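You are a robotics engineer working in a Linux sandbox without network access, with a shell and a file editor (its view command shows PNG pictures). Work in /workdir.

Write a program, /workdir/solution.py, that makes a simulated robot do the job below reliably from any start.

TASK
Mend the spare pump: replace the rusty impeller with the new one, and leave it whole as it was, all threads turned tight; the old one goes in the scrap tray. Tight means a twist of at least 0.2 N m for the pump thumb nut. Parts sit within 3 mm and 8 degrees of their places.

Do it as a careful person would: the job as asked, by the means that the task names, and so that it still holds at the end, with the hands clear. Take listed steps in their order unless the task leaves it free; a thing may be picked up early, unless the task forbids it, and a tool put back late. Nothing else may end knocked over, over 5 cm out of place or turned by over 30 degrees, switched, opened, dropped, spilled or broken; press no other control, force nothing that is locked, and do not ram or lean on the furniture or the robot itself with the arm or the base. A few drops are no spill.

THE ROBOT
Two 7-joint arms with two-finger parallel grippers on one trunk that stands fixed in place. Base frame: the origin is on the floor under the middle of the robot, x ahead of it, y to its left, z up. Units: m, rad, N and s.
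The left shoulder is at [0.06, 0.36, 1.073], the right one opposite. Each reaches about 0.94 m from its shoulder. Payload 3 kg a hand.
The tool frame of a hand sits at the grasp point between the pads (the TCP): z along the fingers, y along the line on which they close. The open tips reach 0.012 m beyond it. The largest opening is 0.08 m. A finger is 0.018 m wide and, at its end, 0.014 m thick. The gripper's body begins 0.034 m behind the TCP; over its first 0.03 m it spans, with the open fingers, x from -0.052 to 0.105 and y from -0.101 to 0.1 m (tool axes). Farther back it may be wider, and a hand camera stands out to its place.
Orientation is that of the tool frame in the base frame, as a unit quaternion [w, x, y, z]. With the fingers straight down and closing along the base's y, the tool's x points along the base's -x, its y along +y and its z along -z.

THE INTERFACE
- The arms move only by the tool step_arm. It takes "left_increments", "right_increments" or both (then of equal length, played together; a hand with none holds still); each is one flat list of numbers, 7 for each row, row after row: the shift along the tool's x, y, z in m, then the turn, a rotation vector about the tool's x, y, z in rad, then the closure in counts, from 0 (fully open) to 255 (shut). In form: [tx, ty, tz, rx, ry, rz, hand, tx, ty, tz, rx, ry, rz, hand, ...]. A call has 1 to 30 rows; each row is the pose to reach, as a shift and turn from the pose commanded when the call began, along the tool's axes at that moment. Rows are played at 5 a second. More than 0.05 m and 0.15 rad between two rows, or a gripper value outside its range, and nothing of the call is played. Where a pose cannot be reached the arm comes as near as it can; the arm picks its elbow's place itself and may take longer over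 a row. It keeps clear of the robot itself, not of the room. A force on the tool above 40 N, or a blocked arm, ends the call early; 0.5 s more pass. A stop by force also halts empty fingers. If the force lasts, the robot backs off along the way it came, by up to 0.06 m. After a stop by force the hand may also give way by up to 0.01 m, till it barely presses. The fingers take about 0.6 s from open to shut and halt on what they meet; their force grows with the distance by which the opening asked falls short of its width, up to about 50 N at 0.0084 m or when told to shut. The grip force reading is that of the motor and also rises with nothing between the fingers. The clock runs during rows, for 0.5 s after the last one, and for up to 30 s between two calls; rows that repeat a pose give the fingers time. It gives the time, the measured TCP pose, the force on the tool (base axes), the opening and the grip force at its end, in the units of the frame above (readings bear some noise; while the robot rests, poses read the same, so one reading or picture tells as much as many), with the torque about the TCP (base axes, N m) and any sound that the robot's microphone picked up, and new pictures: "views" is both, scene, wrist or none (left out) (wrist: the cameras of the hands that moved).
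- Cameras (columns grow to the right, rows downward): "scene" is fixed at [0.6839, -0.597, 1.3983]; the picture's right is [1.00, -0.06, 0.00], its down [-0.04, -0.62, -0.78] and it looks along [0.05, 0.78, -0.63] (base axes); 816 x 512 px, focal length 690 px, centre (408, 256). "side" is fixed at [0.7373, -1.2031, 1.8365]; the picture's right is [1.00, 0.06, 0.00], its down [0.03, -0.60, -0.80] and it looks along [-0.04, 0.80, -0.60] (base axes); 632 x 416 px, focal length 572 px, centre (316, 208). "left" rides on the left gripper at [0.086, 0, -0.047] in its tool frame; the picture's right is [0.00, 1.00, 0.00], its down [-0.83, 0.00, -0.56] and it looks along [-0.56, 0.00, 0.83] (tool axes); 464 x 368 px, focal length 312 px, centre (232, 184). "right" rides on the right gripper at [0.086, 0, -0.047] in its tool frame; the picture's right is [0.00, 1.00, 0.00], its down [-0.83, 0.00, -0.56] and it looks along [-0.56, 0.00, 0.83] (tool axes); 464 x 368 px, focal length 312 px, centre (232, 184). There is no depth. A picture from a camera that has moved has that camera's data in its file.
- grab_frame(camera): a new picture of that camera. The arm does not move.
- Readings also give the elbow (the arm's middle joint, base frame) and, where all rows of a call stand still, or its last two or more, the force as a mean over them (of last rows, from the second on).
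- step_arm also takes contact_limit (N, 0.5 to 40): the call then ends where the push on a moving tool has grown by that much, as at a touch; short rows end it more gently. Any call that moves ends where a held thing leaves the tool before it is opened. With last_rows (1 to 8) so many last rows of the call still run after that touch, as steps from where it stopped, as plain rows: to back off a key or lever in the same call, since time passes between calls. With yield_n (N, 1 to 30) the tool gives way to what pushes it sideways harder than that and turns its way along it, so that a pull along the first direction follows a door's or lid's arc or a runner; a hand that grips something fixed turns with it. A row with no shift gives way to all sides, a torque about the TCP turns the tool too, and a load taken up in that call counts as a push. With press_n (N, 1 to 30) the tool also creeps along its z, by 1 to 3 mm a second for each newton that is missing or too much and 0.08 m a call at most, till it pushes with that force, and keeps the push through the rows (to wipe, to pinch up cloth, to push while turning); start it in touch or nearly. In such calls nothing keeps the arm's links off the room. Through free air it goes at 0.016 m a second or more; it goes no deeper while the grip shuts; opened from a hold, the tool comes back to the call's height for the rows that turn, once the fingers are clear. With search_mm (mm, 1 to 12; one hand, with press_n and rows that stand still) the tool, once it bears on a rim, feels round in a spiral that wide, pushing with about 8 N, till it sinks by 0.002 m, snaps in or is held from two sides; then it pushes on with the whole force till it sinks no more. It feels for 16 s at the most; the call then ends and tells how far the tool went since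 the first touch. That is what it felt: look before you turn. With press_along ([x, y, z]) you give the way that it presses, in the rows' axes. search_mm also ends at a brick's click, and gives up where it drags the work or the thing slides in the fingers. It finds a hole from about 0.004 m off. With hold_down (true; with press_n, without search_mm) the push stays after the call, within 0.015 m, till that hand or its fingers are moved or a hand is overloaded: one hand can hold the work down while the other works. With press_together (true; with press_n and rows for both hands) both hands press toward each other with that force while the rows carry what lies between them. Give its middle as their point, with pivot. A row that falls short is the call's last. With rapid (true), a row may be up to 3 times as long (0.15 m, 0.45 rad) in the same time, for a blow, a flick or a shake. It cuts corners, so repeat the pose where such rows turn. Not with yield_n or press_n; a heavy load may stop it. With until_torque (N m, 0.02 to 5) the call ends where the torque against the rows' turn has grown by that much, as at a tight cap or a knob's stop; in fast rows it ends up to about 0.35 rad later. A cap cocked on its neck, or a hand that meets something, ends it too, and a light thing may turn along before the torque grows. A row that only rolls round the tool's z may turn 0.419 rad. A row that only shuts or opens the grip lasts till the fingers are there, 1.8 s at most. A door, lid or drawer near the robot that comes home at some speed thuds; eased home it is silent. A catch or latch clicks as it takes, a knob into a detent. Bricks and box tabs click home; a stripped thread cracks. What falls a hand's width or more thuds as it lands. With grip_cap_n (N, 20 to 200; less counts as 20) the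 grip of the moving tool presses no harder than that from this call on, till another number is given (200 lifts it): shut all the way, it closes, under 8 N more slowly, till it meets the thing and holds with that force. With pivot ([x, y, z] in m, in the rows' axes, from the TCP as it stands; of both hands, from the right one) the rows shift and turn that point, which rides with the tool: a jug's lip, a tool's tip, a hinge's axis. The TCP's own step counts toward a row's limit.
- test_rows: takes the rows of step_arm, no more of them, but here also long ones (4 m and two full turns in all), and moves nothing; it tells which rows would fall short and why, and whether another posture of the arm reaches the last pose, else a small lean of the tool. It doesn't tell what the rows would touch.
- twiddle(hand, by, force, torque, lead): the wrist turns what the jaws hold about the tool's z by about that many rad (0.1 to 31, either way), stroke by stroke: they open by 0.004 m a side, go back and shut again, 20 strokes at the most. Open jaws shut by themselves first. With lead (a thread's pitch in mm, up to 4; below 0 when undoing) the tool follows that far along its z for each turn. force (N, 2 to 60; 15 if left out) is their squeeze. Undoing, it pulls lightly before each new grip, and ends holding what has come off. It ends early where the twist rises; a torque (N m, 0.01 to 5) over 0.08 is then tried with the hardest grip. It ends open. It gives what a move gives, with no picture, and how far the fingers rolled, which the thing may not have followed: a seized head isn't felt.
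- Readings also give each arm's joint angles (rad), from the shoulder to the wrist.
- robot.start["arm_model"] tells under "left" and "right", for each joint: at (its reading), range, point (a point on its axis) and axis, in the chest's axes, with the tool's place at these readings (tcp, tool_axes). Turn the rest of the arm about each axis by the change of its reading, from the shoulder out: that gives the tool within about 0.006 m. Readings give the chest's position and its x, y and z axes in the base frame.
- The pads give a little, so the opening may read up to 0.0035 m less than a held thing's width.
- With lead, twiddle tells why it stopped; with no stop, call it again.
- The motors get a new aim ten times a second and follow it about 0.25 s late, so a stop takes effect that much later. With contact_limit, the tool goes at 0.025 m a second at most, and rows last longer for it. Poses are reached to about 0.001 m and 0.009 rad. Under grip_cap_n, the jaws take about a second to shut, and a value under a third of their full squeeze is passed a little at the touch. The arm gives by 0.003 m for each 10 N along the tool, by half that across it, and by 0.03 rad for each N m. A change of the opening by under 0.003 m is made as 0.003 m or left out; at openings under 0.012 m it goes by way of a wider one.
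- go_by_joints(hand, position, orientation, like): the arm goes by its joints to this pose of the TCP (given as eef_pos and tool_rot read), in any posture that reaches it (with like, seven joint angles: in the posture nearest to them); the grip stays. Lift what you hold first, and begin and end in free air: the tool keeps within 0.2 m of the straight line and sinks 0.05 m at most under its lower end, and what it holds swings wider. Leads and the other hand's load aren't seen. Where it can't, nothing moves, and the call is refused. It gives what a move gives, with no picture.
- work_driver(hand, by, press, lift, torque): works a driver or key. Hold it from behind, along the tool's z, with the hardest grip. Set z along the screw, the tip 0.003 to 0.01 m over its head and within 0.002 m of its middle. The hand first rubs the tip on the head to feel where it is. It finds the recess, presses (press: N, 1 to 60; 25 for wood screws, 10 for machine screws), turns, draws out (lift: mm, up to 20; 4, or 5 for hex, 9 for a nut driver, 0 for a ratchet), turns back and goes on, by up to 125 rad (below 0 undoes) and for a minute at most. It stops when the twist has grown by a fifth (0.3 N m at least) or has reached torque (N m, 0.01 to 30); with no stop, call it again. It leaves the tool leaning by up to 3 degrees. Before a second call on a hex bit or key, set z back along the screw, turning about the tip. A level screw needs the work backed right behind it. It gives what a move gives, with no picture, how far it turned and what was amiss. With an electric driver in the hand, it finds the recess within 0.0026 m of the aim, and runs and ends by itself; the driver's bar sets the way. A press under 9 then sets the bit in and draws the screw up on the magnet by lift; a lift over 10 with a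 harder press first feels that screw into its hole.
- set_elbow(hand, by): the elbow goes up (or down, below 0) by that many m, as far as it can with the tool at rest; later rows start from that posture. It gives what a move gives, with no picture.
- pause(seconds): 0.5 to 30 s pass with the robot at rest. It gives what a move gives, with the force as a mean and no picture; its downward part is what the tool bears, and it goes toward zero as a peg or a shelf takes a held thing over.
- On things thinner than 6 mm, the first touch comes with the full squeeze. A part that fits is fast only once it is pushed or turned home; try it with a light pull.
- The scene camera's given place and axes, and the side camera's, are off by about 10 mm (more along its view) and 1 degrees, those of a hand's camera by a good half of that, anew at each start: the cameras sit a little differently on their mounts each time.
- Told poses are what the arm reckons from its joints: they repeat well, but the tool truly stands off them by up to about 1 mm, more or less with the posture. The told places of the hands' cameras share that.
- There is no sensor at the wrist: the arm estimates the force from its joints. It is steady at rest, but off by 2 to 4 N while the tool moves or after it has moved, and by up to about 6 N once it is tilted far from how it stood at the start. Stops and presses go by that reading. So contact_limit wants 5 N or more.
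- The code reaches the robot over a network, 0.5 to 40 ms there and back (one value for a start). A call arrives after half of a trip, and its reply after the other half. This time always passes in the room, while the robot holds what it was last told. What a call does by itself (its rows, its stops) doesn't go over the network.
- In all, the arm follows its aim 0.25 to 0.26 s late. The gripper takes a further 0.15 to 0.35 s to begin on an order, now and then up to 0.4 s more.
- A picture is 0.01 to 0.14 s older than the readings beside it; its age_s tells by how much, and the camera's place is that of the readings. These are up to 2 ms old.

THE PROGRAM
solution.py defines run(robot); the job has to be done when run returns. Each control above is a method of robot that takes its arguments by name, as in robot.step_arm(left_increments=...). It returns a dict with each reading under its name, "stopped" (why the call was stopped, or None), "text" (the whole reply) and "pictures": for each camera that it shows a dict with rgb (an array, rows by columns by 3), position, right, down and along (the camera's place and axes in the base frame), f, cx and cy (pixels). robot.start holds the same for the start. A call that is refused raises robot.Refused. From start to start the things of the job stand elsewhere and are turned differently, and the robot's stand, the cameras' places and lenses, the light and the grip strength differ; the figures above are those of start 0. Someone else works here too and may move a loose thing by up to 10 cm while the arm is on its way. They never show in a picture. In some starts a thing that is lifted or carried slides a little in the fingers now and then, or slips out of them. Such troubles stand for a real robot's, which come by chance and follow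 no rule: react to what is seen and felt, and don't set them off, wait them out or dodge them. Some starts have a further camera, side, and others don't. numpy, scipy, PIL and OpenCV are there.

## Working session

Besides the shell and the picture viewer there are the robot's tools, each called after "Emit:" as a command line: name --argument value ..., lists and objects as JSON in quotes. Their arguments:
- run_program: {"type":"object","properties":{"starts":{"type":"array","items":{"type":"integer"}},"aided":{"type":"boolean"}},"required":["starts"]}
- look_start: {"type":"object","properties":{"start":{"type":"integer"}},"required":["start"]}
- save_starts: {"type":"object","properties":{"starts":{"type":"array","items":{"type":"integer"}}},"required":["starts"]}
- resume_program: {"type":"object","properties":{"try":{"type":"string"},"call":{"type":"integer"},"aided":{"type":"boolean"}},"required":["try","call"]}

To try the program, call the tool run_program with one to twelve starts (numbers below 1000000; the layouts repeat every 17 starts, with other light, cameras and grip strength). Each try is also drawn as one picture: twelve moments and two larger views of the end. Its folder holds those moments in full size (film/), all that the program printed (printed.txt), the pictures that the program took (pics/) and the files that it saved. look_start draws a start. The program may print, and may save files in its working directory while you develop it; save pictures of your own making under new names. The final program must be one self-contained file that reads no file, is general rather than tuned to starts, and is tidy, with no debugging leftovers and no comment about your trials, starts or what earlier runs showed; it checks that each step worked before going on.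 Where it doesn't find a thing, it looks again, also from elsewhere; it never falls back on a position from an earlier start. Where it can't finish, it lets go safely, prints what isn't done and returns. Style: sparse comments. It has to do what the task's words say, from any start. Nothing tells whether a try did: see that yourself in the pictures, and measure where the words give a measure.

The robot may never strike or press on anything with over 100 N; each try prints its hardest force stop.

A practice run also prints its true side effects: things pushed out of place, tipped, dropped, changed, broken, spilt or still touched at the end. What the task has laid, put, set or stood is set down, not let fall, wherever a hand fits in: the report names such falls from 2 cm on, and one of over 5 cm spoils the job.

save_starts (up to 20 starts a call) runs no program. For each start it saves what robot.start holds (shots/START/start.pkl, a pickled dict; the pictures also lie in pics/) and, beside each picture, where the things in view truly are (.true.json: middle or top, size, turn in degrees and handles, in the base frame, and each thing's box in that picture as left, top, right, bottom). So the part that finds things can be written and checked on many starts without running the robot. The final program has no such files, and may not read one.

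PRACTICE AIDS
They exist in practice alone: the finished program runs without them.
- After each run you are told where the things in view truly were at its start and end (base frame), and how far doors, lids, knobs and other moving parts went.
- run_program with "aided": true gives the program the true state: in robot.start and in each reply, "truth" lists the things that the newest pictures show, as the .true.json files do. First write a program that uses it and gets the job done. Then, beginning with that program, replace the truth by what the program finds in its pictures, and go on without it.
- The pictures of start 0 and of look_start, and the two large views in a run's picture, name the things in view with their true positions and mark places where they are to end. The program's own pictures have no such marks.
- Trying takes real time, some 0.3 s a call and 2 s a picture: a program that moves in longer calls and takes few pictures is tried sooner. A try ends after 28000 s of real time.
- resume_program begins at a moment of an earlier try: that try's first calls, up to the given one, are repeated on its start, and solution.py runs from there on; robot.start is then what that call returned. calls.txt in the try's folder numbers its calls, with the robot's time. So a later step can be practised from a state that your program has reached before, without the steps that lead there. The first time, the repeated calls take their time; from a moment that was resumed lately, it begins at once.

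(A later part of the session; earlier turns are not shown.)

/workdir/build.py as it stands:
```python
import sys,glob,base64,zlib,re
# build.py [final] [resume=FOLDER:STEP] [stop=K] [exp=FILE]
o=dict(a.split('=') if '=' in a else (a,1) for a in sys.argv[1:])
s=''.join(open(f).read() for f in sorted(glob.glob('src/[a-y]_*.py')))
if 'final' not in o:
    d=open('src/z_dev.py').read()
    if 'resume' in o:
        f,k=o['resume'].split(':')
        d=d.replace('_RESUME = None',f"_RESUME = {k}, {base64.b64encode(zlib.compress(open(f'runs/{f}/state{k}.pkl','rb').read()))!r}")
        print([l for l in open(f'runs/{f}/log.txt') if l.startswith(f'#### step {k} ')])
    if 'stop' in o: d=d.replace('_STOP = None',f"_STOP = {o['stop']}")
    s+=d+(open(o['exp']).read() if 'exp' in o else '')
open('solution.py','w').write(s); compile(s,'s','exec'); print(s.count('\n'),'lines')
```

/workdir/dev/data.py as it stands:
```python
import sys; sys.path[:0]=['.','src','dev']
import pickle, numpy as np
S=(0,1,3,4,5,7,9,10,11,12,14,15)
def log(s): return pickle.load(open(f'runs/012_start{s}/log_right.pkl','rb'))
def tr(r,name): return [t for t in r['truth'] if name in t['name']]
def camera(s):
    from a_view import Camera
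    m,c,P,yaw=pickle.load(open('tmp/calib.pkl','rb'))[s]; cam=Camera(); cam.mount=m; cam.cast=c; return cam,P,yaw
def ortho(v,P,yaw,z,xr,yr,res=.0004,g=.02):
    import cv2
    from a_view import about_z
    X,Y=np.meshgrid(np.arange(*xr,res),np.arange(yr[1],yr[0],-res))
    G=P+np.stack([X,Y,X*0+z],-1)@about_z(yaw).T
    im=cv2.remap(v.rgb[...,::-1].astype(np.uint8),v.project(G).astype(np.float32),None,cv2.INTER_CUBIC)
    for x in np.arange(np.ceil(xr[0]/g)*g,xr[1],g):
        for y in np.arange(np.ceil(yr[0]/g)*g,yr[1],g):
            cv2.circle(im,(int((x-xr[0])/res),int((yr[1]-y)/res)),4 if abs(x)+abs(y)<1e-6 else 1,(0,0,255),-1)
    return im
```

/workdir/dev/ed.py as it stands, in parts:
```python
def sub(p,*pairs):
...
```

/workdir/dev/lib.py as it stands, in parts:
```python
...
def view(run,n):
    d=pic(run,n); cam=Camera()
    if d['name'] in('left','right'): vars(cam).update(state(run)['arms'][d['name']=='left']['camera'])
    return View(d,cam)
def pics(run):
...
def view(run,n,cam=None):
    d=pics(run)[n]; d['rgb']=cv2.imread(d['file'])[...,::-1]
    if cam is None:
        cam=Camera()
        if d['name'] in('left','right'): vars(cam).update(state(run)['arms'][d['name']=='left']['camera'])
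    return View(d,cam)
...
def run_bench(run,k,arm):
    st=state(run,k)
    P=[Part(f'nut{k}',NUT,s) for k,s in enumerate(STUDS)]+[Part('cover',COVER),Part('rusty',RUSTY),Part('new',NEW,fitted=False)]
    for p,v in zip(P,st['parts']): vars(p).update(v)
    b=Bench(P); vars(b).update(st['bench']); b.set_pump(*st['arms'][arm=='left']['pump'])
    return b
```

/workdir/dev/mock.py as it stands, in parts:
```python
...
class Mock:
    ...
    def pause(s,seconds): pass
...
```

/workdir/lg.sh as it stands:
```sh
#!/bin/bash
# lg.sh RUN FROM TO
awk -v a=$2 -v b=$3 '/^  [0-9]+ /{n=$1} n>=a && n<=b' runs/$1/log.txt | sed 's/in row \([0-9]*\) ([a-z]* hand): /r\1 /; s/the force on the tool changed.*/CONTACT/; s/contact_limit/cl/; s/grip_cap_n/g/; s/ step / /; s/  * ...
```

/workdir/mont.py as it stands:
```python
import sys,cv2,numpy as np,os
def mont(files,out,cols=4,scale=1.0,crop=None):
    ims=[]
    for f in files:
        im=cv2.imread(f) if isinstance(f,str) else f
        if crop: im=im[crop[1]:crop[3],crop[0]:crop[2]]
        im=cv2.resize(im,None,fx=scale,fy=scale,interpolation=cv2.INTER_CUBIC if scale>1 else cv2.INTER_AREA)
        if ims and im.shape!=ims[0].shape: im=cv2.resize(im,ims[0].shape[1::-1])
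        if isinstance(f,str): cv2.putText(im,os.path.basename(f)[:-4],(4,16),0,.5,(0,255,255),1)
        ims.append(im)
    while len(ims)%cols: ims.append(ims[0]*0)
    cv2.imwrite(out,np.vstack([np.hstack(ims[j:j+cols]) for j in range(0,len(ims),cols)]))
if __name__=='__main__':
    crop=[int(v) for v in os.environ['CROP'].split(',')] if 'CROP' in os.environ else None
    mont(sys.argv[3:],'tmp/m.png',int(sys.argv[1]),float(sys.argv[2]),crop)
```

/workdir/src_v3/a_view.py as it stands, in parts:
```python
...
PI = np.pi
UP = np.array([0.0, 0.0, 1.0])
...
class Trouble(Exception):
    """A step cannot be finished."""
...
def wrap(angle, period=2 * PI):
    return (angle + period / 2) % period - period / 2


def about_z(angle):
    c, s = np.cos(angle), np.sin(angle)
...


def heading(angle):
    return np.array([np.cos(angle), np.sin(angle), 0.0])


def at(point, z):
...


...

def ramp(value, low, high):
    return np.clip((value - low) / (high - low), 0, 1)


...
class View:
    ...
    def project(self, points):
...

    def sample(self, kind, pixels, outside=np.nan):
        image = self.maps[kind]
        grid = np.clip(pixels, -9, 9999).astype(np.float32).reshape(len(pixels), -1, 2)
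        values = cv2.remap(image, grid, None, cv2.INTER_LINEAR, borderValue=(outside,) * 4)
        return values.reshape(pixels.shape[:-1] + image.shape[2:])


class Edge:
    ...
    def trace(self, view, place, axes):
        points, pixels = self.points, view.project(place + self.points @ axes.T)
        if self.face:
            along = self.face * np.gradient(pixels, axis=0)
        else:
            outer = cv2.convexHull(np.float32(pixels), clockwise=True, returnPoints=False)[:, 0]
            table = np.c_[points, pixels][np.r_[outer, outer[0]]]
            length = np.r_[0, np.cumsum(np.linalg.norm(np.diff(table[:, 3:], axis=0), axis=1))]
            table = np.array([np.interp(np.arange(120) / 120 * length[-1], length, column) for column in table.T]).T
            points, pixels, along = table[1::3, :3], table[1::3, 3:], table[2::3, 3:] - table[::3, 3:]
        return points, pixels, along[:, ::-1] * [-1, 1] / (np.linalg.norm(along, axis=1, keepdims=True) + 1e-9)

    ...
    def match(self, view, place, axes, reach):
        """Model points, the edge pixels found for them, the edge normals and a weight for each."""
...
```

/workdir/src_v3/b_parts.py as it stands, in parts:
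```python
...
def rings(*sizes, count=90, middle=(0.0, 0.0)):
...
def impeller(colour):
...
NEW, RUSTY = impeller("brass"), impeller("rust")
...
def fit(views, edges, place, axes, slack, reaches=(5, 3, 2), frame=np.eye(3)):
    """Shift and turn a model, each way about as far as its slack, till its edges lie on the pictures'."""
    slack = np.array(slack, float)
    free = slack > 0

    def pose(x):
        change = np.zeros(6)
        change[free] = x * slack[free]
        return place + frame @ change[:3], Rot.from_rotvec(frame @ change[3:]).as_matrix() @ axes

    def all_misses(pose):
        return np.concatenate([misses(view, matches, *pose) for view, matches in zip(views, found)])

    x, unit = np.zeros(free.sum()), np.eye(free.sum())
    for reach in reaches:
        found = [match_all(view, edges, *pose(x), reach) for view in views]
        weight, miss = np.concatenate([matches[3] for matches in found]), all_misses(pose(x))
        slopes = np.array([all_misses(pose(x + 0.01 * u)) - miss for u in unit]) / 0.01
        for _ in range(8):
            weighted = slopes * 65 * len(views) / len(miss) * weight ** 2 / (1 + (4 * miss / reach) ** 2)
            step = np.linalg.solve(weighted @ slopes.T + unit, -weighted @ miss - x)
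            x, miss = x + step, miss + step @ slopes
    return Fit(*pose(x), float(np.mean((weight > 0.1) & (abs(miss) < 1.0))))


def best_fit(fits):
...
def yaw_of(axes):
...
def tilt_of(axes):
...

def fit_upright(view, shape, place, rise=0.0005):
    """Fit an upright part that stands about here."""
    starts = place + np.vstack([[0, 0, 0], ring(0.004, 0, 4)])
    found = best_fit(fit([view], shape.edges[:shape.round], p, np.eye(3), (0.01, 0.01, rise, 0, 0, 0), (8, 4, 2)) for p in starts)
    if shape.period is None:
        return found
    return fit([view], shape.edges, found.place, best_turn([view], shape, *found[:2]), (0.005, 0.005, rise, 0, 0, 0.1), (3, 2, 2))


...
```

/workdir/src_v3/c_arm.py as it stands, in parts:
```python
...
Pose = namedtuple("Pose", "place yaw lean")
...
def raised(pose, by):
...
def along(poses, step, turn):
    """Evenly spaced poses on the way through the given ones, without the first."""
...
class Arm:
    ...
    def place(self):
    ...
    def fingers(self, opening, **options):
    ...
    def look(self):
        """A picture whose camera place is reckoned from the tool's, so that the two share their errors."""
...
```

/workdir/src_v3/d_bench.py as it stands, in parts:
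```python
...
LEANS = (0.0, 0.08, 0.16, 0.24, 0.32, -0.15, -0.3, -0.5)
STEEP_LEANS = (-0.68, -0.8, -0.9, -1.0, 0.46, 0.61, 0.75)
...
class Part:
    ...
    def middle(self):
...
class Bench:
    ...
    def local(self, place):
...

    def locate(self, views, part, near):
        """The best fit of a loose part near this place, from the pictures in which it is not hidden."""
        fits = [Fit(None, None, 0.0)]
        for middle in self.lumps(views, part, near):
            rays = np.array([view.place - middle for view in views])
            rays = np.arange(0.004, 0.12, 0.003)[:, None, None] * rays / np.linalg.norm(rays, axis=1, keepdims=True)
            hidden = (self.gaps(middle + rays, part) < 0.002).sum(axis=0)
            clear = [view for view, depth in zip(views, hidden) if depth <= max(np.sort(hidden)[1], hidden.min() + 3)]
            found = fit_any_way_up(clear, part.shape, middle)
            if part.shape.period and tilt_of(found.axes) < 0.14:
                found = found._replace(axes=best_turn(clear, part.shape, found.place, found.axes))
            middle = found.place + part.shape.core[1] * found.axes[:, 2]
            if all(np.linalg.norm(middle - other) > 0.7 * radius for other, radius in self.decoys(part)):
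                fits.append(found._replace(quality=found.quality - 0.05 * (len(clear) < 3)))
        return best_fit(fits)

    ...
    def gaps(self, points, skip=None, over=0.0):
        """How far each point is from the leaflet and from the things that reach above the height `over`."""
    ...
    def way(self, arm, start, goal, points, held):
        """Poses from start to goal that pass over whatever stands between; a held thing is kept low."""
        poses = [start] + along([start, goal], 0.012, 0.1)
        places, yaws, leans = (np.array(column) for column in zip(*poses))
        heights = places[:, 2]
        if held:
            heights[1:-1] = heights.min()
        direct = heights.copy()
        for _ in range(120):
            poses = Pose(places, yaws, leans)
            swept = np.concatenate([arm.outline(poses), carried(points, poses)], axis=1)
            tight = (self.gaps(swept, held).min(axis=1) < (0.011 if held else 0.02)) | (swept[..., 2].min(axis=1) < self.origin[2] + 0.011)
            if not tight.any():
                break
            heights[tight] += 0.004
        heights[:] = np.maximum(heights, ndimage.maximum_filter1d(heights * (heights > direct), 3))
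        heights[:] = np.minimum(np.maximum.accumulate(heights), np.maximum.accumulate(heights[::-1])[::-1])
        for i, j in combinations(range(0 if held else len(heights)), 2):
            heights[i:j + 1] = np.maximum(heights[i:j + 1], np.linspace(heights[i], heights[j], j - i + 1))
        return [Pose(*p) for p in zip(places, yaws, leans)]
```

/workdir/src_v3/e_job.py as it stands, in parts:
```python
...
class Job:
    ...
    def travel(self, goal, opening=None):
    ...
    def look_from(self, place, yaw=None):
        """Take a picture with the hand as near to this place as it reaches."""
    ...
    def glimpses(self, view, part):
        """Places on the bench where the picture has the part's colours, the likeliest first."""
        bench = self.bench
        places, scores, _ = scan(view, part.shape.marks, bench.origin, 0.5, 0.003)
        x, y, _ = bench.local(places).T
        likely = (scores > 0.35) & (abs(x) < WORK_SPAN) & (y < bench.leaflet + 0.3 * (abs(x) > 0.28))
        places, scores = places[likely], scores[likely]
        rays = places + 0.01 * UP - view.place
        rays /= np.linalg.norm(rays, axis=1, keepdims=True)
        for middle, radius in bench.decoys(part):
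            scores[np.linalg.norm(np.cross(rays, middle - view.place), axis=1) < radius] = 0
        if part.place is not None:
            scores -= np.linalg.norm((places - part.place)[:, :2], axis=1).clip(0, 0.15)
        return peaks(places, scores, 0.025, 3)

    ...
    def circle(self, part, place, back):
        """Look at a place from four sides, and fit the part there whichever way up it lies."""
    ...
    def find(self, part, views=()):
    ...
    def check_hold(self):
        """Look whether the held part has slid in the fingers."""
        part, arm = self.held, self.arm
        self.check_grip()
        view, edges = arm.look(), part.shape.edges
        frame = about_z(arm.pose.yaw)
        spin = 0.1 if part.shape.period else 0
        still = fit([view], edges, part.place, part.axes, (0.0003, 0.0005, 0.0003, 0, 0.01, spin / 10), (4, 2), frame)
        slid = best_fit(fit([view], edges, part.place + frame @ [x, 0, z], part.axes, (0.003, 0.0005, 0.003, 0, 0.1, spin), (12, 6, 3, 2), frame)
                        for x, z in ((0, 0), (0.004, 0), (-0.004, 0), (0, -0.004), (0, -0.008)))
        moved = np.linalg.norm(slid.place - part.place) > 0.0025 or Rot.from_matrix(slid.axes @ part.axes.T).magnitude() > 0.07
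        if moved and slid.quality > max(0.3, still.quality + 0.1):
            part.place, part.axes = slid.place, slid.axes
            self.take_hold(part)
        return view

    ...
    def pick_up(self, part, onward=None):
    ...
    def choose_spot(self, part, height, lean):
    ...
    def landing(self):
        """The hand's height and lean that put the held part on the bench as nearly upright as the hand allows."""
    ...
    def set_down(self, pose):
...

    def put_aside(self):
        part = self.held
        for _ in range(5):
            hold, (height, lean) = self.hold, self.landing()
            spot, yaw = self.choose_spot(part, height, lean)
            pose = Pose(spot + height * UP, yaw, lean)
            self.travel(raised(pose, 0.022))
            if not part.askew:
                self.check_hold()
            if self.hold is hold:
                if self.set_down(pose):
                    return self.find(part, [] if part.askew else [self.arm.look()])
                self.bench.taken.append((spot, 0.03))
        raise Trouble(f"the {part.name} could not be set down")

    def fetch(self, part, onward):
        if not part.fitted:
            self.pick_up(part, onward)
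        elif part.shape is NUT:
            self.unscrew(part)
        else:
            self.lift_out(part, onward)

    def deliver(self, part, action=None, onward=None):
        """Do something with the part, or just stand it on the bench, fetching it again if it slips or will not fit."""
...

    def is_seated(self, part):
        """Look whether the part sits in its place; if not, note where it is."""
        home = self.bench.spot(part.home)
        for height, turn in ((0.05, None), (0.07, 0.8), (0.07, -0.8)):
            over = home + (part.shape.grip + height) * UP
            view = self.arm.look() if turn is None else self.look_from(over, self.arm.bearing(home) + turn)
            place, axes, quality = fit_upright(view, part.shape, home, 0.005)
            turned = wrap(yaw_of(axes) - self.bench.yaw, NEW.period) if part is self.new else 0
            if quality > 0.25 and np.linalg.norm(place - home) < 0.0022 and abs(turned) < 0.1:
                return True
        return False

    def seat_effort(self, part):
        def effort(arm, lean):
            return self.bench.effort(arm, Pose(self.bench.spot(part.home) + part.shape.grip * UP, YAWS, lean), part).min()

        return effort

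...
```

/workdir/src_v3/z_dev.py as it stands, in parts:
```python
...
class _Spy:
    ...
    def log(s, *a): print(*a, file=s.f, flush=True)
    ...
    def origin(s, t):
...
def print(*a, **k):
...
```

View /workdir/tmp/m.png

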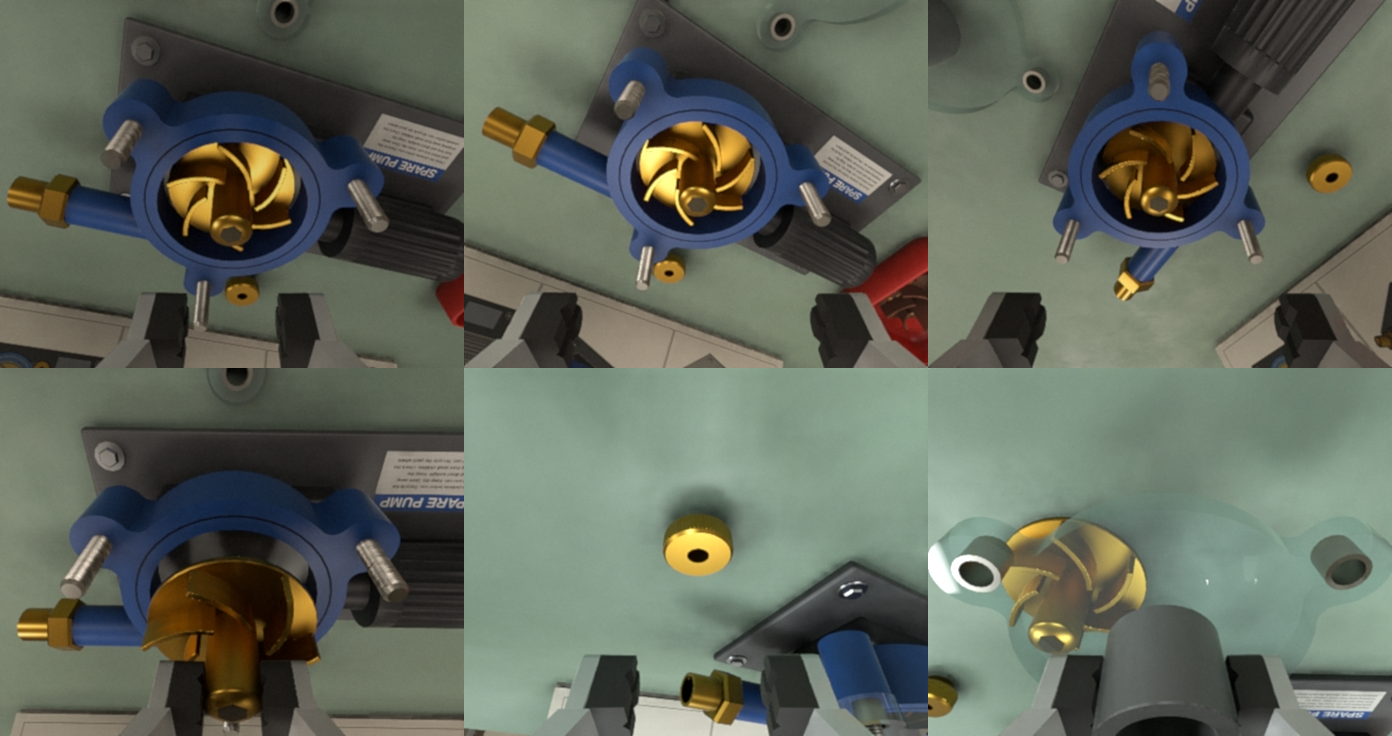

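```bash
cd /workdir && cat dev/slides.py | head -30; python3 dev/slides.py 021 | cut -c1-250 | head -30; ./lg.sh 021_start40 308 318 250 | grep -v pic;  ./lg.sh 021_start41 100 108 250 | grep -v pic
```

```text
import re,glob,sys,numpy as np
for f in sorted(glob.glob(f'runs/{sys.argv[1]}_*/log.txt')):
    prev=None
    for l in open(f):
        m=re.match(r'\s+(\d+) t.* y(-?\d+) l.* w ([\d.]+) .*T\[(.*?)\] y(\S+) t(\d+)',l)
        if not m:
            if l.startswith('###') or 'grip' in l: prev=None
            continue
        T=np.array(m.group(4).split(),float); cur=(T,int(m.group(6)),(float(m.group(5))-int(m.group(2)))%360)
        if prev and (np.linalg.norm(T-prev[0])>2 or abs(cur[1]-prev[1])>1 or 3<abs(cur[2]-prev[2])<357): print(f.split('/')[1],m.group(1),prev,'->',cur)
        prev=cur
021_start34 223 (array([  0.2,  -0.8, -33.2]), 0, 269.0) -> (array([  0.2,   0.2, -33.4]), 4, 270.0)
021_start36 201 (array([  0.5,  -0.1, -15.1]), 0, 112.0) -> (array([ -0.6,  -0.1, -15.5]), 0, 108.0)
021_start37 226 (array([  0.2,   0.8, -15.9]), 0, 9.0) -> (array([ -0.2,   1. , -15.9]), 3, 10.0)
021_start37 227 (array([ -0.2,   1. , -15.9]), 3, 10.0) -> (array([ -0.9,   0.5, -16.3]), 0, 12.0)
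021_start38 68 (array([  0.6,  -0.5, -15.8]), 0, 279.0) -> (array([  0.2,  -0.1, -15.9]), 1, 285.0)
021_start39 68 (array([  0.3,   0.1, -15.3]), 0, 242.0) -> (array([  3.8,  27.7, -35. ]), 0, 256.0)
021_start39 69 (array([  3.8,  27.7, -35. ]), 0, 256.0) -> (array([  3.8,  27.5, -35. ]), 0, 249.0)
021_start40 223 (array([ -0.4,   0.4, -16.4]), 0, 270.0) -> (array([  3.1, -18.6, -80.9]), 0, 285.0)
021_start40 224 (array([  3.1, -18.6, -80.9]), 0, 285.0) -> (array([  3.2, -18.6, -80.9]), 0, 268.0)
021_start40 313 (array([  0.8,  -0.2, -15.5]), 0, 47.0) -> (array([  0.4,   0.1, -17.6]), 0, 46.0)
021_start41 68 (array([  0.3,   0.2, -15.7]), 0, 295.0) -> (array([  4.4,  22.1, -37.3]), 0, 287.0)
021_start41 102 (array([  1. ,  -0.1, -16.1]), 0, 287.0) -> (array([  0.9,   0.2, -18.9]), 0, 286.0)
021_start41 171 (array([  0.6,   0.1, -32.7]), 0, 330.0) -> (array([  0.2,   0.5, -35.3]), 0, 327.0)
021_start41 222 (array([  0.2,   0.5, -15.4]), 0, 113.0) -> (array([  2.3, -37.7, -55.5]), 0, 105.0)
021_start41 276 (array([  0. ,  -0.4, -15.5]), 0, 114.0) -> (array([-47.7,  -8.8, -43.9]), 0, 108.0)
021_start42 68 (array([  0.3,  -0.5, -15.4]), 0, 288.0) -> (array([  0.3,  -0.8, -17.5]), 1, 287.0)
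021_start43 163 (array([ -0.8,  -0.5, -29.3]), 0, 270.0) -> (array([  0.4,  -0.1, -28.6]), 3, 270.0)
021_start43 165 (array([  0.4,  -0.1, -28.6]), 3, 270.0) -> (array([  0.6,  -0.1, -27.5]), 7, 269.0)
021_start43 167 (array([  0.1,  -0.3, -27.8]), 7, 267.0) -> (array([  0.4,   0.3, -27.8]), 5, 266.0)
021_start43 170 (array([  0. ,   0.1, -28.6]), 5, 266.0) -> (array([ -1.1,  -1.3, -29.4]), 1, 267.0)
 308 t588.6 r n12 cl=6 [0.435 -0.0038 0.7554] e [-0.2 -0.4 -0.5] y45 l0.00 F [-0.6, -2.0, 1.3] w 0.0378 
= is_there True [(0.88, [-0.9, -1.0, 0.5])]
 310 t589.7 r n1 g=200 [0.435 -0.0038 0.7553] e [-0.2 -0.4 -0.6] y45 l0.00 F [-0.8, -2.0, 1.3] w 0.0256 
= grip True [(0.88, [-0.9, -1.0, 0.5])]
 311 t591.0 r n4 [0.4352 -0.0038 0.771] e [-0. -0.4 0.1] y45 l0.00 F [-1.7, -0.7, -1.5] w 0.0256 T[0.8 -0.2 -15.5] y92.0 t0 
> screw_on thumb nut 2
= hold [-0.4 -0. 14.9] lean-0.001 [(0.8, [-1.2, -1.1, 0.4]), (0.8, [-3.9, -3.8, 0.3]), (0.78, [1.6, 1.7, 0.4]), (0.8, [-1.2, -1.1, 4.4]), (0.2, [2.0, 2.8, -1.3])] 
> insert thumb nut 2
 313 t594.6 r n14 [0.6046 -0.0171 0.8461] e [0.3 0.1 0.] y45 l-0.00 F [-2.2, -1.8, 0.8] w 0.0253 T[0.4 0.1 -17.6] y91.0 t0 
= hold [0.8 -0. 17.3] lean-0.012 [(0.95, [-0.9, -0.8, -2.4]), (0.18, [-1.8, -1.2, 0.1]), (0.93, [1.8, 1.9, -2.4]), (0.97, [-0.9, -0.8, 1.5]), (0.3, [2.6, 3.1, 2.6])] SLID
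 315 t595.5 r n2 [0.6047 -0.0162 0.8401] e [-0.6 0. -0.4] y45 l-0.01 F [-1.3, -1.5, 0.4] w 0.0253 T[0.3 0.2 -17.6] y91.0 t0 
 316 t597.2 r n6 cl=6 [0.6048 -0.017 0.8278] e [-0.5 -0.8 4.7] y45 l-0.01 F [-0.8, -2.1, 1.3] w 0.0253 T[0.2 0. -18.3] y91.0 t0 r6 CONTACT
 317 t599.2 r n7 [0.605 -0.0168 0.8273] e [-0.2 -0.6 0.6] y-68 l-0.01 F [-5.4, -2.9, 4.7] w 0.0253 
 318 t603.7 r n15 g=200 [0.605 -0.0167 0.8246] e [0.4 0.2 -0.4] y225 l-0.01 F [0.0, -0.9, 0.6] w 0.0259 
 100 t211.6 r n3 [0.6398 -0.1237 0.8291] e [-0.3 -0.6 -0.6] y210 l0.00 F [0.2, 0.5, -0.3] w 0.0255 
 101 t213.1 r n5 [0.64 -0.1239 0.8436] e [-0.1 -0.8 -0.1] y210 l0.00 F [-1.7, 1.5, -1.5] w 0.0255 T[1. -0.1 -16.1] y137.0 t0 
> put_aside thumb nut 2
 102 t217.2 r n13 [0.5051 -0.1462 0.7774] e [-0.2 -0.6 -0.2] y210 l-0.00 F [1.2, 0.9, -0.7] w 0.0255 cpu1.0 T[0.9 0.2 -18.9] y136.0 t0 
= hold [1.8 0. 18.] lean-0.001 [(0.97, [1.7, 0.6, -2.5]), (0.2, [1.2, 0.9, -0.5]), (0.97, [-1.6, -1.3, -2.4]), (0.97, [1.6, 0.6, 1.5]), (0.3, [-1.6, -1.2, 3.3])] SLID
 104 t219.1 r n2 [0.5053 -0.1456 0.7799] e [0. -0. -0.2] y210 l-0.00 F [1.1, 1.6, -0.2] w 0.0255 cpu0.9 T[0.7 0.6 -18.4] y136.0 t0 
= hold [1.8 0. 18.] lean-0.001 [(0.95, [0.1, -0.3, -0.1]), (0.97, [3.4, 1.6, -0.2]), (0.95, [-3.3, -2.2, 0.0]), (0.28, [-2.7, -1.8, 2.0]), (0.23, [-0.4, -0.4, -0.6])] 
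> set_down thumb nut 2
 106 t221.7 r n11 cl=6 [0.5054 -0.1457 0.7587] e [0.1 -0.1 8.6] y210 l-0.00 F [-0.7, 0.9, 2.1] w 0.0255 T[0.6 0.7 -18.2] y136.0 t0 r10 CONTACT
 107 t222.8 r n1 [0.5054 -0.1457 0.7587] e [0.1 -0.1 -0.] y210 l-0.00 F [-0.9, 1.1, 1.8] w 0.0374 
 108 t224.2 r n4 [0.5057 -0.1454 0.8084] e [0.4 0.2 -0.3] y210 l-0.00 F [-0.6, 0.8, -0.3] w 0.0374 
= set_down True [(0.23, [-0.4, -0.4, -0.6])]
```

```bash
cd /workdir && cat > dev/t26.py <<'E'
from lib import *
def items(run,step=6,key='new'):
    L=open(f'runs/{run}/log.txt').read().split(f'#### step {step} ')[1].split('#### step')[0].split('\n')
    out=[]; T=None; mode='bench'; pend=None
    for l in L:
        m=re.match(r'\s+(\d+) t.*? \[(.*?)\] e.* y(-?\d+) l.*T\[(.*?)\] y(\S+) t(\d+)',l)
        if m: T=np.array(m.group(2).split(),float)+np.array(m.group(4).split(),float)/1000,np.radians(float(m.group(5))),np.radians(int(m.group(3))); mode='held'
        elif re.match(r'\s+\d+ t',l) and mode=='held': mode='seat'
        m=re.match(r'\s+(\d+) pic',l)
        if m:
            pend=int(m.group(1))
            if mode!='bench': out.append((mode,pend,T))
        m=re.match(r'= see .* True \[(.*?)\].*T\[(.*?)\] y(\S+)',l)
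        if m: out.append(('bench',pend,(np.array(m.group(1).split(),float)+np.array(m.group(2).split(),float)/1000,np.radians(float(m.group(3))),0)))
    return out
def variant(k):
    S=impeller('brass')
    if k==1:
        for e in S.edges[2:]: e.sign=0
    if k==2:
        for e in S.edges[2:]: e.sign=0
        S.edges.append(S.hull[1])
    return S
if __name__=='__main__':
  R={}
  for run in sorted(os.path.basename(f) for f in glob.glob('runs/021_*'))+['016_start9','016_start15']:
    for mode,n,(P,y,hy) in items(run)[:9]:
        v=view(run,n)
        for k in (0,1,2):
            S=variant(k)
            if mode=='held':
                fr=about_z(hy); r=[]
                for off in (0,.003):
                    P0=P+off*UP
                    st=fit([v],S.edges,P0,about_z(y),(0.0003,0.0005,0.0003,0,0.01,.01),(4,2),fr)
                    f=best_fit(fit([v],S.edges,P0+fr@[x,0,z],about_z(y),(0.003,0.0005,0.003,0,0.1,.1),(12,6,3,2),fr) for x,z in ((0,0),(.004,0),(-.004,0),(0,-.004),(0,-.008)))
                    r+=[f.quality-st.quality,np.linalg.norm(f.place-P)*1000,np.degrees(tilt_of(f.axes))]
                r=[f.quality]+r
            else:
                f=fit_upright(v,S,P+(.002*heading(n) if mode=='bench' else 0),.005 if mode=='seat' else .0005)
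                r=[f.quality,np.linalg.norm(f.place-P)*1000,abs(np.degrees(wrap(yaw_of(f.axes)-y,PI/3)))]
            R.setdefault((mode,k),[]).append(r)
  for key in sorted(R):
    a=np.array(R[key]); print(key,len(a),'min',a.min(0).round(2),'med',np.median(a,0).round(2),'max',a.max(0).round(2))
E
python3 dev/t26.py
```

```text
('bench', 0) 15 min [0.57 0.21 0.06] med [0.67 0.9  0.31] max [0.75 1.51 0.99]
('bench', 1) 15 min [0.6  0.25 0.09] med [0.76 0.88 0.4 ] max [0.85 1.5  2.04]
('bench', 2) 15 min [0.54 0.3  0.11] med [0.7  0.87 0.4 ] max [0.77 1.52 1.97]
('held', 0) 28 min [ 0.34 -0.01  0.38  0.18  0.18  0.46  0.11] med [0.45 0.07 1.09 0.7  0.29 1.07 0.84] max [0.54 0.17 1.87 2.64 0.42 1.69 2.93]
('held', 1) 28 min [ 0.44 -0.02  0.41  0.04  0.1   0.3   0.08] med [0.54 0.09 1.11 0.78 0.27 1.13 0.73] max [0.67 0.19 2.47 2.99 0.42 1.82 4.36]
('held', 2) 28 min [ 0.42 -0.01  0.56  0.02  0.14  0.55  0.09] med [0.54 0.08 1.07 0.52 0.26 1.06 0.92] max [0.61 0.23 2.1  4.19 0.33 1.8  4.11]
('seat', 0) 20 min [0.23 0.22 0.07] med [0.59 1.05 0.58] max [ 0.74 16.33 22.42]
('seat', 1) 20 min [0.35 0.24 0.01] med [0.61 1.01 0.67] max [ 0.81 16.42 23.41]
('seat', 2) 20 min [0.3  0.28 0.03] med [0.59 1.06 0.62] max [ 0.74 15.67 25.96]
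```

```bash
cd /workdir && python3 - <<'E'
import sys; sys.path[:0]=['dev']
from ed import sub
sub('a_view.py',
'''    def sample(self, kind''','''    def passes(self, points, middle):
        """How near the lines of sight to these points come to a place."""
        return np.linalg.norm(np.cross(unit(points - self.place), middle - self.place), axis=-1)

    def sample(self, kind''',
'''def ramp(value''','''def unit(vectors):
    return vectors / (np.linalg.norm(vectors, axis=-1, keepdims=True) + 1e-12)


def ramp(value''',
"along[:, ::-1] * [-1, 1] / (np.linalg.norm(along, axis=1, keepdims=True) + 1e-9)","unit(along[:, ::-1] * [-1, 1])")
sub('b_parts.py',
"def fit_upright(view, shape, place, rise=0.0005):","def fit_upright(view, shape, place):",
"(0.01, 0.01, rise,","(0.01, 0.01, 0.0005,",
"(0.005, 0.005, rise,","(0.005, 0.005, 0.0005,",
"x, unit = np.zeros","x, prior = np.zeros","for u in unit]","for u in prior]","slopes.T + unit,","slopes.T + prior,")
sub('d_bench.py',
("            rays = np.array([view.place","            clear = "),'''            hidden = np.array([self.hiding(view, middle[None], part)[0] for view in views])
''',
'''    def locate(self''','''    def hiding(self, view, points, skip):
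        """How much of each point's line of sight is taken up by known things."""
        rays = np.arange(0.004, 0.12, 0.003)[:, None, None] * unit(view.place - points)
        return (self.gaps(points + rays, skip) < 0.002).sum(axis=0)

    def is_clear(self, view, spot, held):
        """Whether the picture shows nothing in the way at this spot; notes what is."""
        radius = held.shape.tiers[0][0] + 0.015
        points = spot + rings(*[(r, 0.008) for r in np.arange(0.005, radius, 0.005)], count=40)
        points = points[(self.hiding(view, points, held) == 0) & (view.passes(points, held.middle) > held.shape.core[0] + 0.012)]
        taken = points[sum(view.sample(kind, view.project(points), 0.0) for kind in ("brass", "red")) > 0.6]
        if len(taken) > 6:
            self.taken.append((taken.mean(axis=0), 0.045))
        return len(taken) <= 6

    def locate(self''',
'''        """Poses from start to goal that pass over whatever stands between; a held thing is kept low."""
''','''        """Poses from start to goal that pass low over what stands between, and over loose parts wherever they may be."""
        floor = self.origin[2] + 0.005 + max([0.01] + [p.shape.tiers[-1][1] for p in self.parts if not (p.fitted or p is held or p.shape is RUSTY)])
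''',
"< self.origin[2] + 0.011)","< floor)")
sub('e_job.py',
'''        rays = places + 0.01 * UP - view.place
        rays /= np.linalg.norm(rays, axis=1, keepdims=True)
''','',
"scores[np.linalg.norm(np.cross(rays, middle - view.place), axis=1) < radius] = 0","scores[view.passes(places + 0.01 * UP, middle) < radius] = 0",
"still.quality + 0.1)","still.quality + 0.15)",
("    def put_aside","    def fetch"),'''    def put_aside(self):
        part = self.held
        for attempt in range(8):
            hold, (height, lean) = self.hold, self.landing()
            spot, yaw = self.choose_spot(part, height, lean)
            pose = Pose(spot + height * UP, yaw, lean)
            self.travel(raised(pose, 0.045))
            view = self.arm.look() if part.askew else self.check_hold()
            if attempt > 4 or self.hold is hold and self.bench.is_clear(view, spot, part):
                if self.set_down(pose):
                    return self.find(part, [] if part.askew else [self.arm.look()])
                self.bench.taken.append((spot, 0.03))
        raise Trouble(f"the {part.name} could not be set down")

''',
("    def is_seated","    def seat_effort"),'''    def is_seated(self, part):
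        home = self.bench.spot(part.home)

        def sits(found):
            return found.quality > 0.35 and np.linalg.norm(found.place - home) < 0.0025 and tilt_of(found.axes) < 0.14

        return (sits(fit([self.arm.look()], part.shape.edges, home, about_z(self.bench.yaw), (0.003, 0.003, 0.003, 0, 0, 0.03)))
                or any(sits(self.circle(part, home, back)) for back in (0.035, -0.01)))

''')
E
cat > dev/t27.py <<'E'
from lib import *
R={}
for run in sorted(os.path.basename(f) for f in glob.glob(f'runs/{sys.argv[1]}_*')):
    S=open(f'runs/{run}/log.txt').read().split('#### step ')[1:]; PP=pics(run); out=[]
    for k in range(1,len(S)):
        L=S[k].split('\n')
        for i,l in enumerate(L):
            if l.startswith('> set_down') and k<5:
                n=[int(x.split()[0]) for x in L[:i] if ' pic ' in x][-1]; t=[x for x in L[:i] if re.match(r'\s+\d+ t',x)][-1]
                P=np.array(re.search(r'\[(.*?)\]',t).group(1).split(),float); b=run_bench(run,k,PP[n]['name']); part=b.parts[k-1]; part.fitted=False; part.place=P-part.shape.grip*UP
                v=view(run,n); out.append(int(b.is_clear(v,at(P,b.origin[2]),part)))
            if l.startswith('> is_seated'):
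                n=int(L[i+1].split()[0]); b=run_bench(run,k,PP[n]['name']); part=b.parts[{6:5,7:3,8:2,9:1,10:0}[k]]; home=b.spot(part.home)
                f=fit([view(run,n)],part.shape.edges,home,about_z(b.yaw),(0.003,0.003,0.003,0,0,0.03))
                R.setdefault(min(k,8),[]).append((f.quality,np.linalg.norm(f.place-home)*1000))
    print(run,out,end='; ')
print()
for k in R: a=np.array(R[k]); print(k,np.sort(a[:,0])[:8].round(2),np.sort(a[:,1])[-8:].round(1))
E
python3 dev/t27.py 021
```

```text
021_start34 [1, 1, 1, 1]; 021_start35 [1, 1, 1, 1]; 021_start36 [1, 1, 1, 1]; 021_start37 [1, 1, 1, 1]; 021_start38 [1, 1, 1, 1]; 021_start39 [1, 1, 1, 1]; 021_start40 [1, 1, 1, 1]; 021_start41 [1, 1, 1]; 021_start42 [1, 1, 1, 1]; 021_start43 [1, 1, 1, 0, 1]; 021_start44 [1, 1, 1, 1]; 021_start45 [1, 1, 1, 1]; 
6 [0.55 0.57 0.57 0.57 0.59 0.62 0.62 0.63] [0.8 0.8 0.9 1.  1.  1.1 1.2 1.4]
7 [0.51 0.53 0.53 0.53 0.54 0.57 0.58 0.58] [0.7 0.8 0.8 0.9 0.9 1.  1.2 1.6]
8 [0.67 0.68 0.68 0.7  0.7  0.75 0.75 0.75] [1.4 1.5 1.5 1.5 1.7 1.8 2.  2.2]
```

```bash
cd /workdir && grep -h -o "'[a-z ]*\(sound\|heard\|crack\|thud\)[^}]*" runs/021_*/log.txt | sort | uniq -c | head; cat > exp/tip.py <<'E'

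def _EXPERIMENT(job, k):
    global LEANS, STEEP_LEANS
    if k != 1: return
    spy, bench, part = job.robot, job.bench, job.new
    rng = np.random.default_rng(int(bench.origin[0] * 1e7))
    for i in range(3):
        keep = LEANS, STEEP_LEANS; LEANS, STEEP_LEANS = (0.75,), ()
        try: job.pick_up(part)
        finally: LEANS, STEEP_LEANS = keep
        arm = job.arm
        spot, yaw = job.choose_spot(part, 0.04, -1.0)
        job.travel(Pose(spot + 0.045 * UP, yaw, -1.0)); job.held = None
        arm.fingers(0.035); spy.pause(seconds=2.0)
        job.look_from(at(part.place, bench.origin[2] + 0.3))
        t = [t for t in spy.truth if "new" in t["name"]][0]; t0 = spy.last["time_s"]
        print(f"\n{spy.n}", (bench.local(np.array(t["centre"])) * 1000).round().astype(int).tolist(), t["tilt"], end=" "); spy.log("#### drop")
        job.find(part)
        if part.askew: job.deliver(part)
        print("ok", round(spy.last["time_s"] - t0), end=" ")
    raise SystemExit
_p2 = print
def print(*a, **k):
    if a and a[0] == "!" and "stood in the open" in a[-1]: return _p2("regrasp", end=" ")
    _p2(*a, **k)
E
python3 build.py exp=exp/tip.py
```

```text
1567 lines
```

Emit:
run_program --starts '[2,3,4,13]' --aided true

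```text
start 2: the program ran to its end; ended at 281 s after 180 calls; force stops 0; side effects: none; picture: runs/022_start2/film.png
truly, at the start (base frame, m): new impeller middle [0.596, -0.216, 0.758], turned -163.0 degrees; clear pump cover middle [0.669, -0.095, 0.812], turned -45.0 degrees; pump thumb nut middle [0.702, -0.062, 0.809], turned -45.0 degrees; pump thumb nut middle [0.605, -0.088, 0.809], turned -45.0 degrees; pump thumb nut middle [0.676, -0.159, 0.809], turned -45.0 degrees; rusty impeller middle [0.661, -0.103, 0.791], turned -45.0 degrees; scrap top [0.495, 0.099, 0.744], turned -45.0 degrees; scrap tray middle [0.495, 0.099, 0.755], turned -45.0 degrees; leaflet middle [0.796, 0.118, 0.873], turned -44.0 degrees
truly, at the end (base frame, m): new impeller middle [0.847, -0.379, 0.758], turned 131.0 degrees; clear pump cover middle [0.669, -0.095, 0.812], turned -45.0 degrees; pump thumb nut middle [0.702, -0.062, 0.809], turned -45.0 degrees; pump thumb nut middle [0.605, -0.088, 0.809], turned -45.0 degrees; pump thumb nut middle [0.676, -0.159, 0.809], turned -45.0 degrees; rusty impeller middle [0.661, -0.103, 0.791], turned -45.0 degrees; scrap top [0.495, 0.099, 0.744], turned -45.0 degrees
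0 
59 [144, -141, 19] 132 regrasp regrasp ok 43 
104 [142, -147, 19] 132 regrasp regrasp ok 44 
149 [147, -152, 19] 132 regrasp regrasp ok 43

start 3: the program crashed; ended at 107 s after 74 calls; force stops 0; side effects: none; picture: runs/022_start3/film.png
truly, at the start (base frame, m): new impeller middle [0.726, -0.285, 0.758], turned 115.0 degrees; clear pump cover middle [0.704, -0.13, 0.812], turned -45.0 degrees; pump thumb nut middle [0.738, -0.097, 0.809], turned -45.0 degrees; pump thumb nut middle [0.64, -0.123, 0.809], turned -45.0 degrees; pump thumb nut middle [0.712, -0.194, 0.809], turned -45.0 degrees; rusty impeller middle [0.697, -0.138, 0.791], turned -45.0 degrees; scrap top [0.53, 0.064, 0.744], turned -45.0 degrees; scrap tray middle [0.53, 0.064, 0.755], turned -45.0 degrees; leaflet middle [0.881, -0.027, 0.873], turned -48.0 degrees
truly, at the end (base frame, m): new impeller middle [0.82, -0.33, 0.759], turned -12.0 degrees; clear pump cover middle [0.704, -0.13, 0.812], turned -45.0 degrees; pump thumb nut middle [0.738, -0.097, 0.809], turned -45.0 degrees; pump thumb nut middle [0.64, -0.123, 0.809], turned -45.0 degrees; pump thumb nut middle [0.712, -0.194, 0.809], turned -45.0 degrees; rusty impeller middle [0.697, -0.138, 0.791], turned -45.0 degrees; scrap top [0.53, 0.064, 0.744], turned -45.0 degrees; leaflet middle [0.881, -0.027, 0.873], turned -48.0 degrees; clear pressure barrel middle [1.131, -0.495, 0.806], turned -45.0 degrees
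0 
59 [223, -48, 20] 132 Stopped: row 1 steps farther than a row can; nothing moved. Not done: 1; 2; 3; 4; 5; 6; 7; 8; 9; 10
Traceback (most recent call last):
  File "solution.py", line 1541, in run
    try: _real_run(_Spy(robot))
         ~~~~~~~~~^^^^^^^^^^^^^
  File "solution.py", line 1421, in run
    job.let_go()
    ~~~~~~~~~~^^
  File "solution.py", line 1409, in let_go
    self.withdraw(arm)
    ~~~~~~~~~~~~~^^^^^
  File "solution.py", line 816, in withdraw
    arm.move(raised(arm.pose, 0.03), 0.02)
    ~~~~~~~~^^^^^^^^^^^^^^^^^^^^^^^^^^^^^^
  File "solution.py", line 522, in move
    return self.play([(p, self.opening) for p in along([self.pose, pose], step, turn)], **options)
           ~~~~~~~~~^^^^^^^^^^^^^^^^^^^^^^^^^^^^^^^^^^^^^^^^^^^^^^^^^^^^^^^^^^^^^^^^^^^^^^^^^^^^^^
  File "solution.py", line 508, in play
    self.reply = self.robot.step_arm(**{self.name + "_increments": [round(float(v), 7) for v in rows]}, **options)
                 ~~~~~~~~~~~~~~~~~~~^^^^^^^^^^^^^^^^^^^^^^^^^^^^^^^^^^^^^^^^^^^^^^^^^^^^^^^^^^^^^^^^^^^^^^^^^^^^^^
  File "solution.py", line 1440, in call
    r = getattr(s.r, name)(**k); s.n += 1
Refused: row 1 steps farther than a row can; nothing moved

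start 4: the program crashed; ended at 183 s after 119 calls; force stops 0; side effects: none; picture: runs/022_start4/film.png
truly, at the start (base frame, m): new impeller middle [0.484, -0.047, 0.758], turned 18.0 degrees; clear pump cover middle [0.669, -0.024, 0.812], turned -45.0 degrees; pump thumb nut middle [0.702, 0.009, 0.809], turned -45.0 degrees; pump thumb nut middle [0.605, -0.017, 0.809], turned -45.0 degrees; pump thumb nut middle [0.676, -0.088, 0.809], turned -45.0 degrees; rusty impeller middle [0.661, -0.032, 0.791], turned -45.0 degrees; scrap top [0.495, 0.17, 0.744], turned -45.0 degrees; scrap tray middle [0.495, 0.17, 0.755], turned -45.0 degrees; leaflet middle [0.818, 0.146, 0.873], turned -51.0 degrees
truly, at the end (base frame, m): new impeller middle [0.725, -0.176, 0.759], turned 158.0 degrees; clear pump cover middle [0.669, -0.024, 0.812], turned -45.0 degrees; pump thumb nut middle [0.702, 0.009, 0.809], turned -45.0 degrees; pump thumb nut middle [0.605, -0.017, 0.809], turned -45.0 degrees; pump thumb nut middle [0.676, -0.088, 0.809], turned -45.0 degrees; rusty impeller middle [0.661, -0.032, 0.791], turned -45.0 degrees; scrap top [0.495, 0.17, 0.744], turned -45.0 degrees; leaflet middle [0.818, 0.146, 0.873], turned -51.0 degrees; scrap tray middle [0.495, 0.17, 0.755], turned -45.0 degrees
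0 
59 [112, -154, 19] 132 regrasp regrasp ok 46 
104 [147, -57, 19] 132 Stopped: row 1 steps farther than a row can; nothing moved. Not done: 1; 2; 3; 4; 5; 6; 7; 8; 9; 10
Traceback (most recent call last):
  File "solution.py", line 1541, in run
    try: _real_run(_Spy(robot))
         ~~~~~~~~~^^^^^^^^^^^^^
  File "solution.py", line 1421, in run
    job.let_go()
    ~~~~~~~~~~^^
  File "solution.py", line 1409, in let_go
    self.withdraw(arm)
    ~~~~~~~~~~~~~^^^^^
  File "solution.py", line 816, in withdraw
    arm.move(raised(arm.pose, 0.03), 0.02)
    ~~~~~~~~^^^^^^^^^^^^^^^^^^^^^^^^^^^^^^
  File "solution.py", line 522, in move
    return self.play([(p, self.opening) for p in along([self.pose, pose], step, turn)], **options)
           ~~~~~~~~~^^^^^^^^^^^^^^^^^^^^^^^^^^^^^^^^^^^^^^^^^^^^^^^^^^^^^^^^^^^^^^^^^^^^^^^^^^^^^^
  File "solution.py", line 508, in play
    self.reply = self.robot.step_arm(**{self.name + "_increments": [round(float(v), 7) for v in rows]}, **options)
                 ~~~~~~~~~~~~~~~~~~~^^^^^^^^^^^^^^^^^^^^^^^^^^^^^^^^^^^^^^^^^^^^^^^^^^^^^^^^^^^^^^^^^^^^^^^^^^^^^^
  File "solution.py", line 1440, in call
    r = getattr(s.r, name)(**k); s.n += 1
Refused: row 1 steps farther than a row can; nothing moved

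start 13: the program crashed; ended at 82 s after 68 calls; force stops 0; side effects: none; picture: runs/022_start13/film.png
truly, at the start (base frame, m): new impeller middle [0.809, -0.192, 0.758], turned -71.0 degrees; clear pump cover middle [0.669, -0.024, 0.812], turned -45.0 degrees; pump thumb nut middle [0.702, 0.009, 0.809], turned -45.0 degrees; pump thumb nut middle [0.605, -0.017, 0.809], turned -45.0 degrees; pump thumb nut middle [0.676, -0.088, 0.809], turned -45.0 degrees; rusty impeller middle [0.661, -0.032, 0.791], turned -45.0 degrees; scrap top [0.495, 0.17, 0.744], turned -45.0 degrees; leaflet middle [0.729, 0.217, 0.873], turned -45.0 degrees; scrap tray middle [0.495, 0.17, 0.755], turned -45.0 degrees
truly, at the end (base frame, m): new impeller middle [0.809, -0.192, 0.758], turned -71.0 degrees; clear pump cover middle [0.669, -0.024, 0.812], turned -45.0 degrees; pump thumb nut middle [0.702, 0.009, 0.809], turned -45.0 degrees; pump thumb nut middle [0.605, -0.017, 0.809], turned -45.0 degrees; pump thumb nut middle [0.676, -0.088, 0.809], turned -45.0 degrees; rusty impeller middle [0.661, -0.032, 0.791], turned -45.0 degrees; scrap top [0.495, 0.17, 0.744], turned -45.0 degrees; blue end cap middle [1.015, -0.322, 0.752], turned -45.0 degrees; steel top platen middle [0.933, -0.424, 0.77], turned -45.0 degrees; clear pressure barrel middle [1.096, -0.389, 0.806], turned -45.0 degrees; orange core sleeve middle [0.997, -0.502, 0.792], turned -45.0 degrees; leaflet middle [0.729, 0.217, 0.873], turned -45.0 degrees
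0 no: 51 is_there new impeller
Stopped: row 1 steps farther than a row can; nothing moved. Not done: 1; 2; 3; 4; 5; 6; 7; 8; 9; 10
Traceback (most recent call last):
  File "solution.py", line 1541, in run
    try: _real_run(_Spy(robot))
         ~~~~~~~~~^^^^^^^^^^^^^
  File "solution.py", line 1421, in run
    job.let_go()
    ~~~~~~~~~~^^
  File "solution.py", line 1409, in let_go
    self.withdraw(arm)
    ~~~~~~~~~~~~~^^^^^
  File "solution.py", line 816, in withdraw
    arm.move(raised(arm.pose, 0.03), 0.02)
    ~~~~~~~~^^^^^^^^^^^^^^^^^^^^^^^^^^^^^^
  File "solution.py", line 522, in move
    return self.play([(p, self.opening) for p in along([self.pose, pose], step, turn)], **options)
           ~~~~~~~~~^^^^^^^^^^^^^^^^^^^^^^^^^^^^^^^^^^^^^^^^^^^^^^^^^^^^^^^^^^^^^^^^^^^^^^^^^^^^^^
  File "solution.py", line 508, in play
    self.reply = self.robot.step_arm(**{self.name + "_increments": [round(float(v), 7) for v in rows]}, **options)
                 ~~~~~~~~~~~~~~~~~~~^^^^^^^^^^^^^^^^^^^^^^^^^^^^^^^^^^^^^^^^^^^^^^^^^^^^^^^^^^^^^^^^^^^^^^^^^^^^^^
  File "solution.py", line 1440, in call
    r = getattr(s.r, name)(**k); s.n += 1
Refused: row 1 steps farther than a row can; nothing moved
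```

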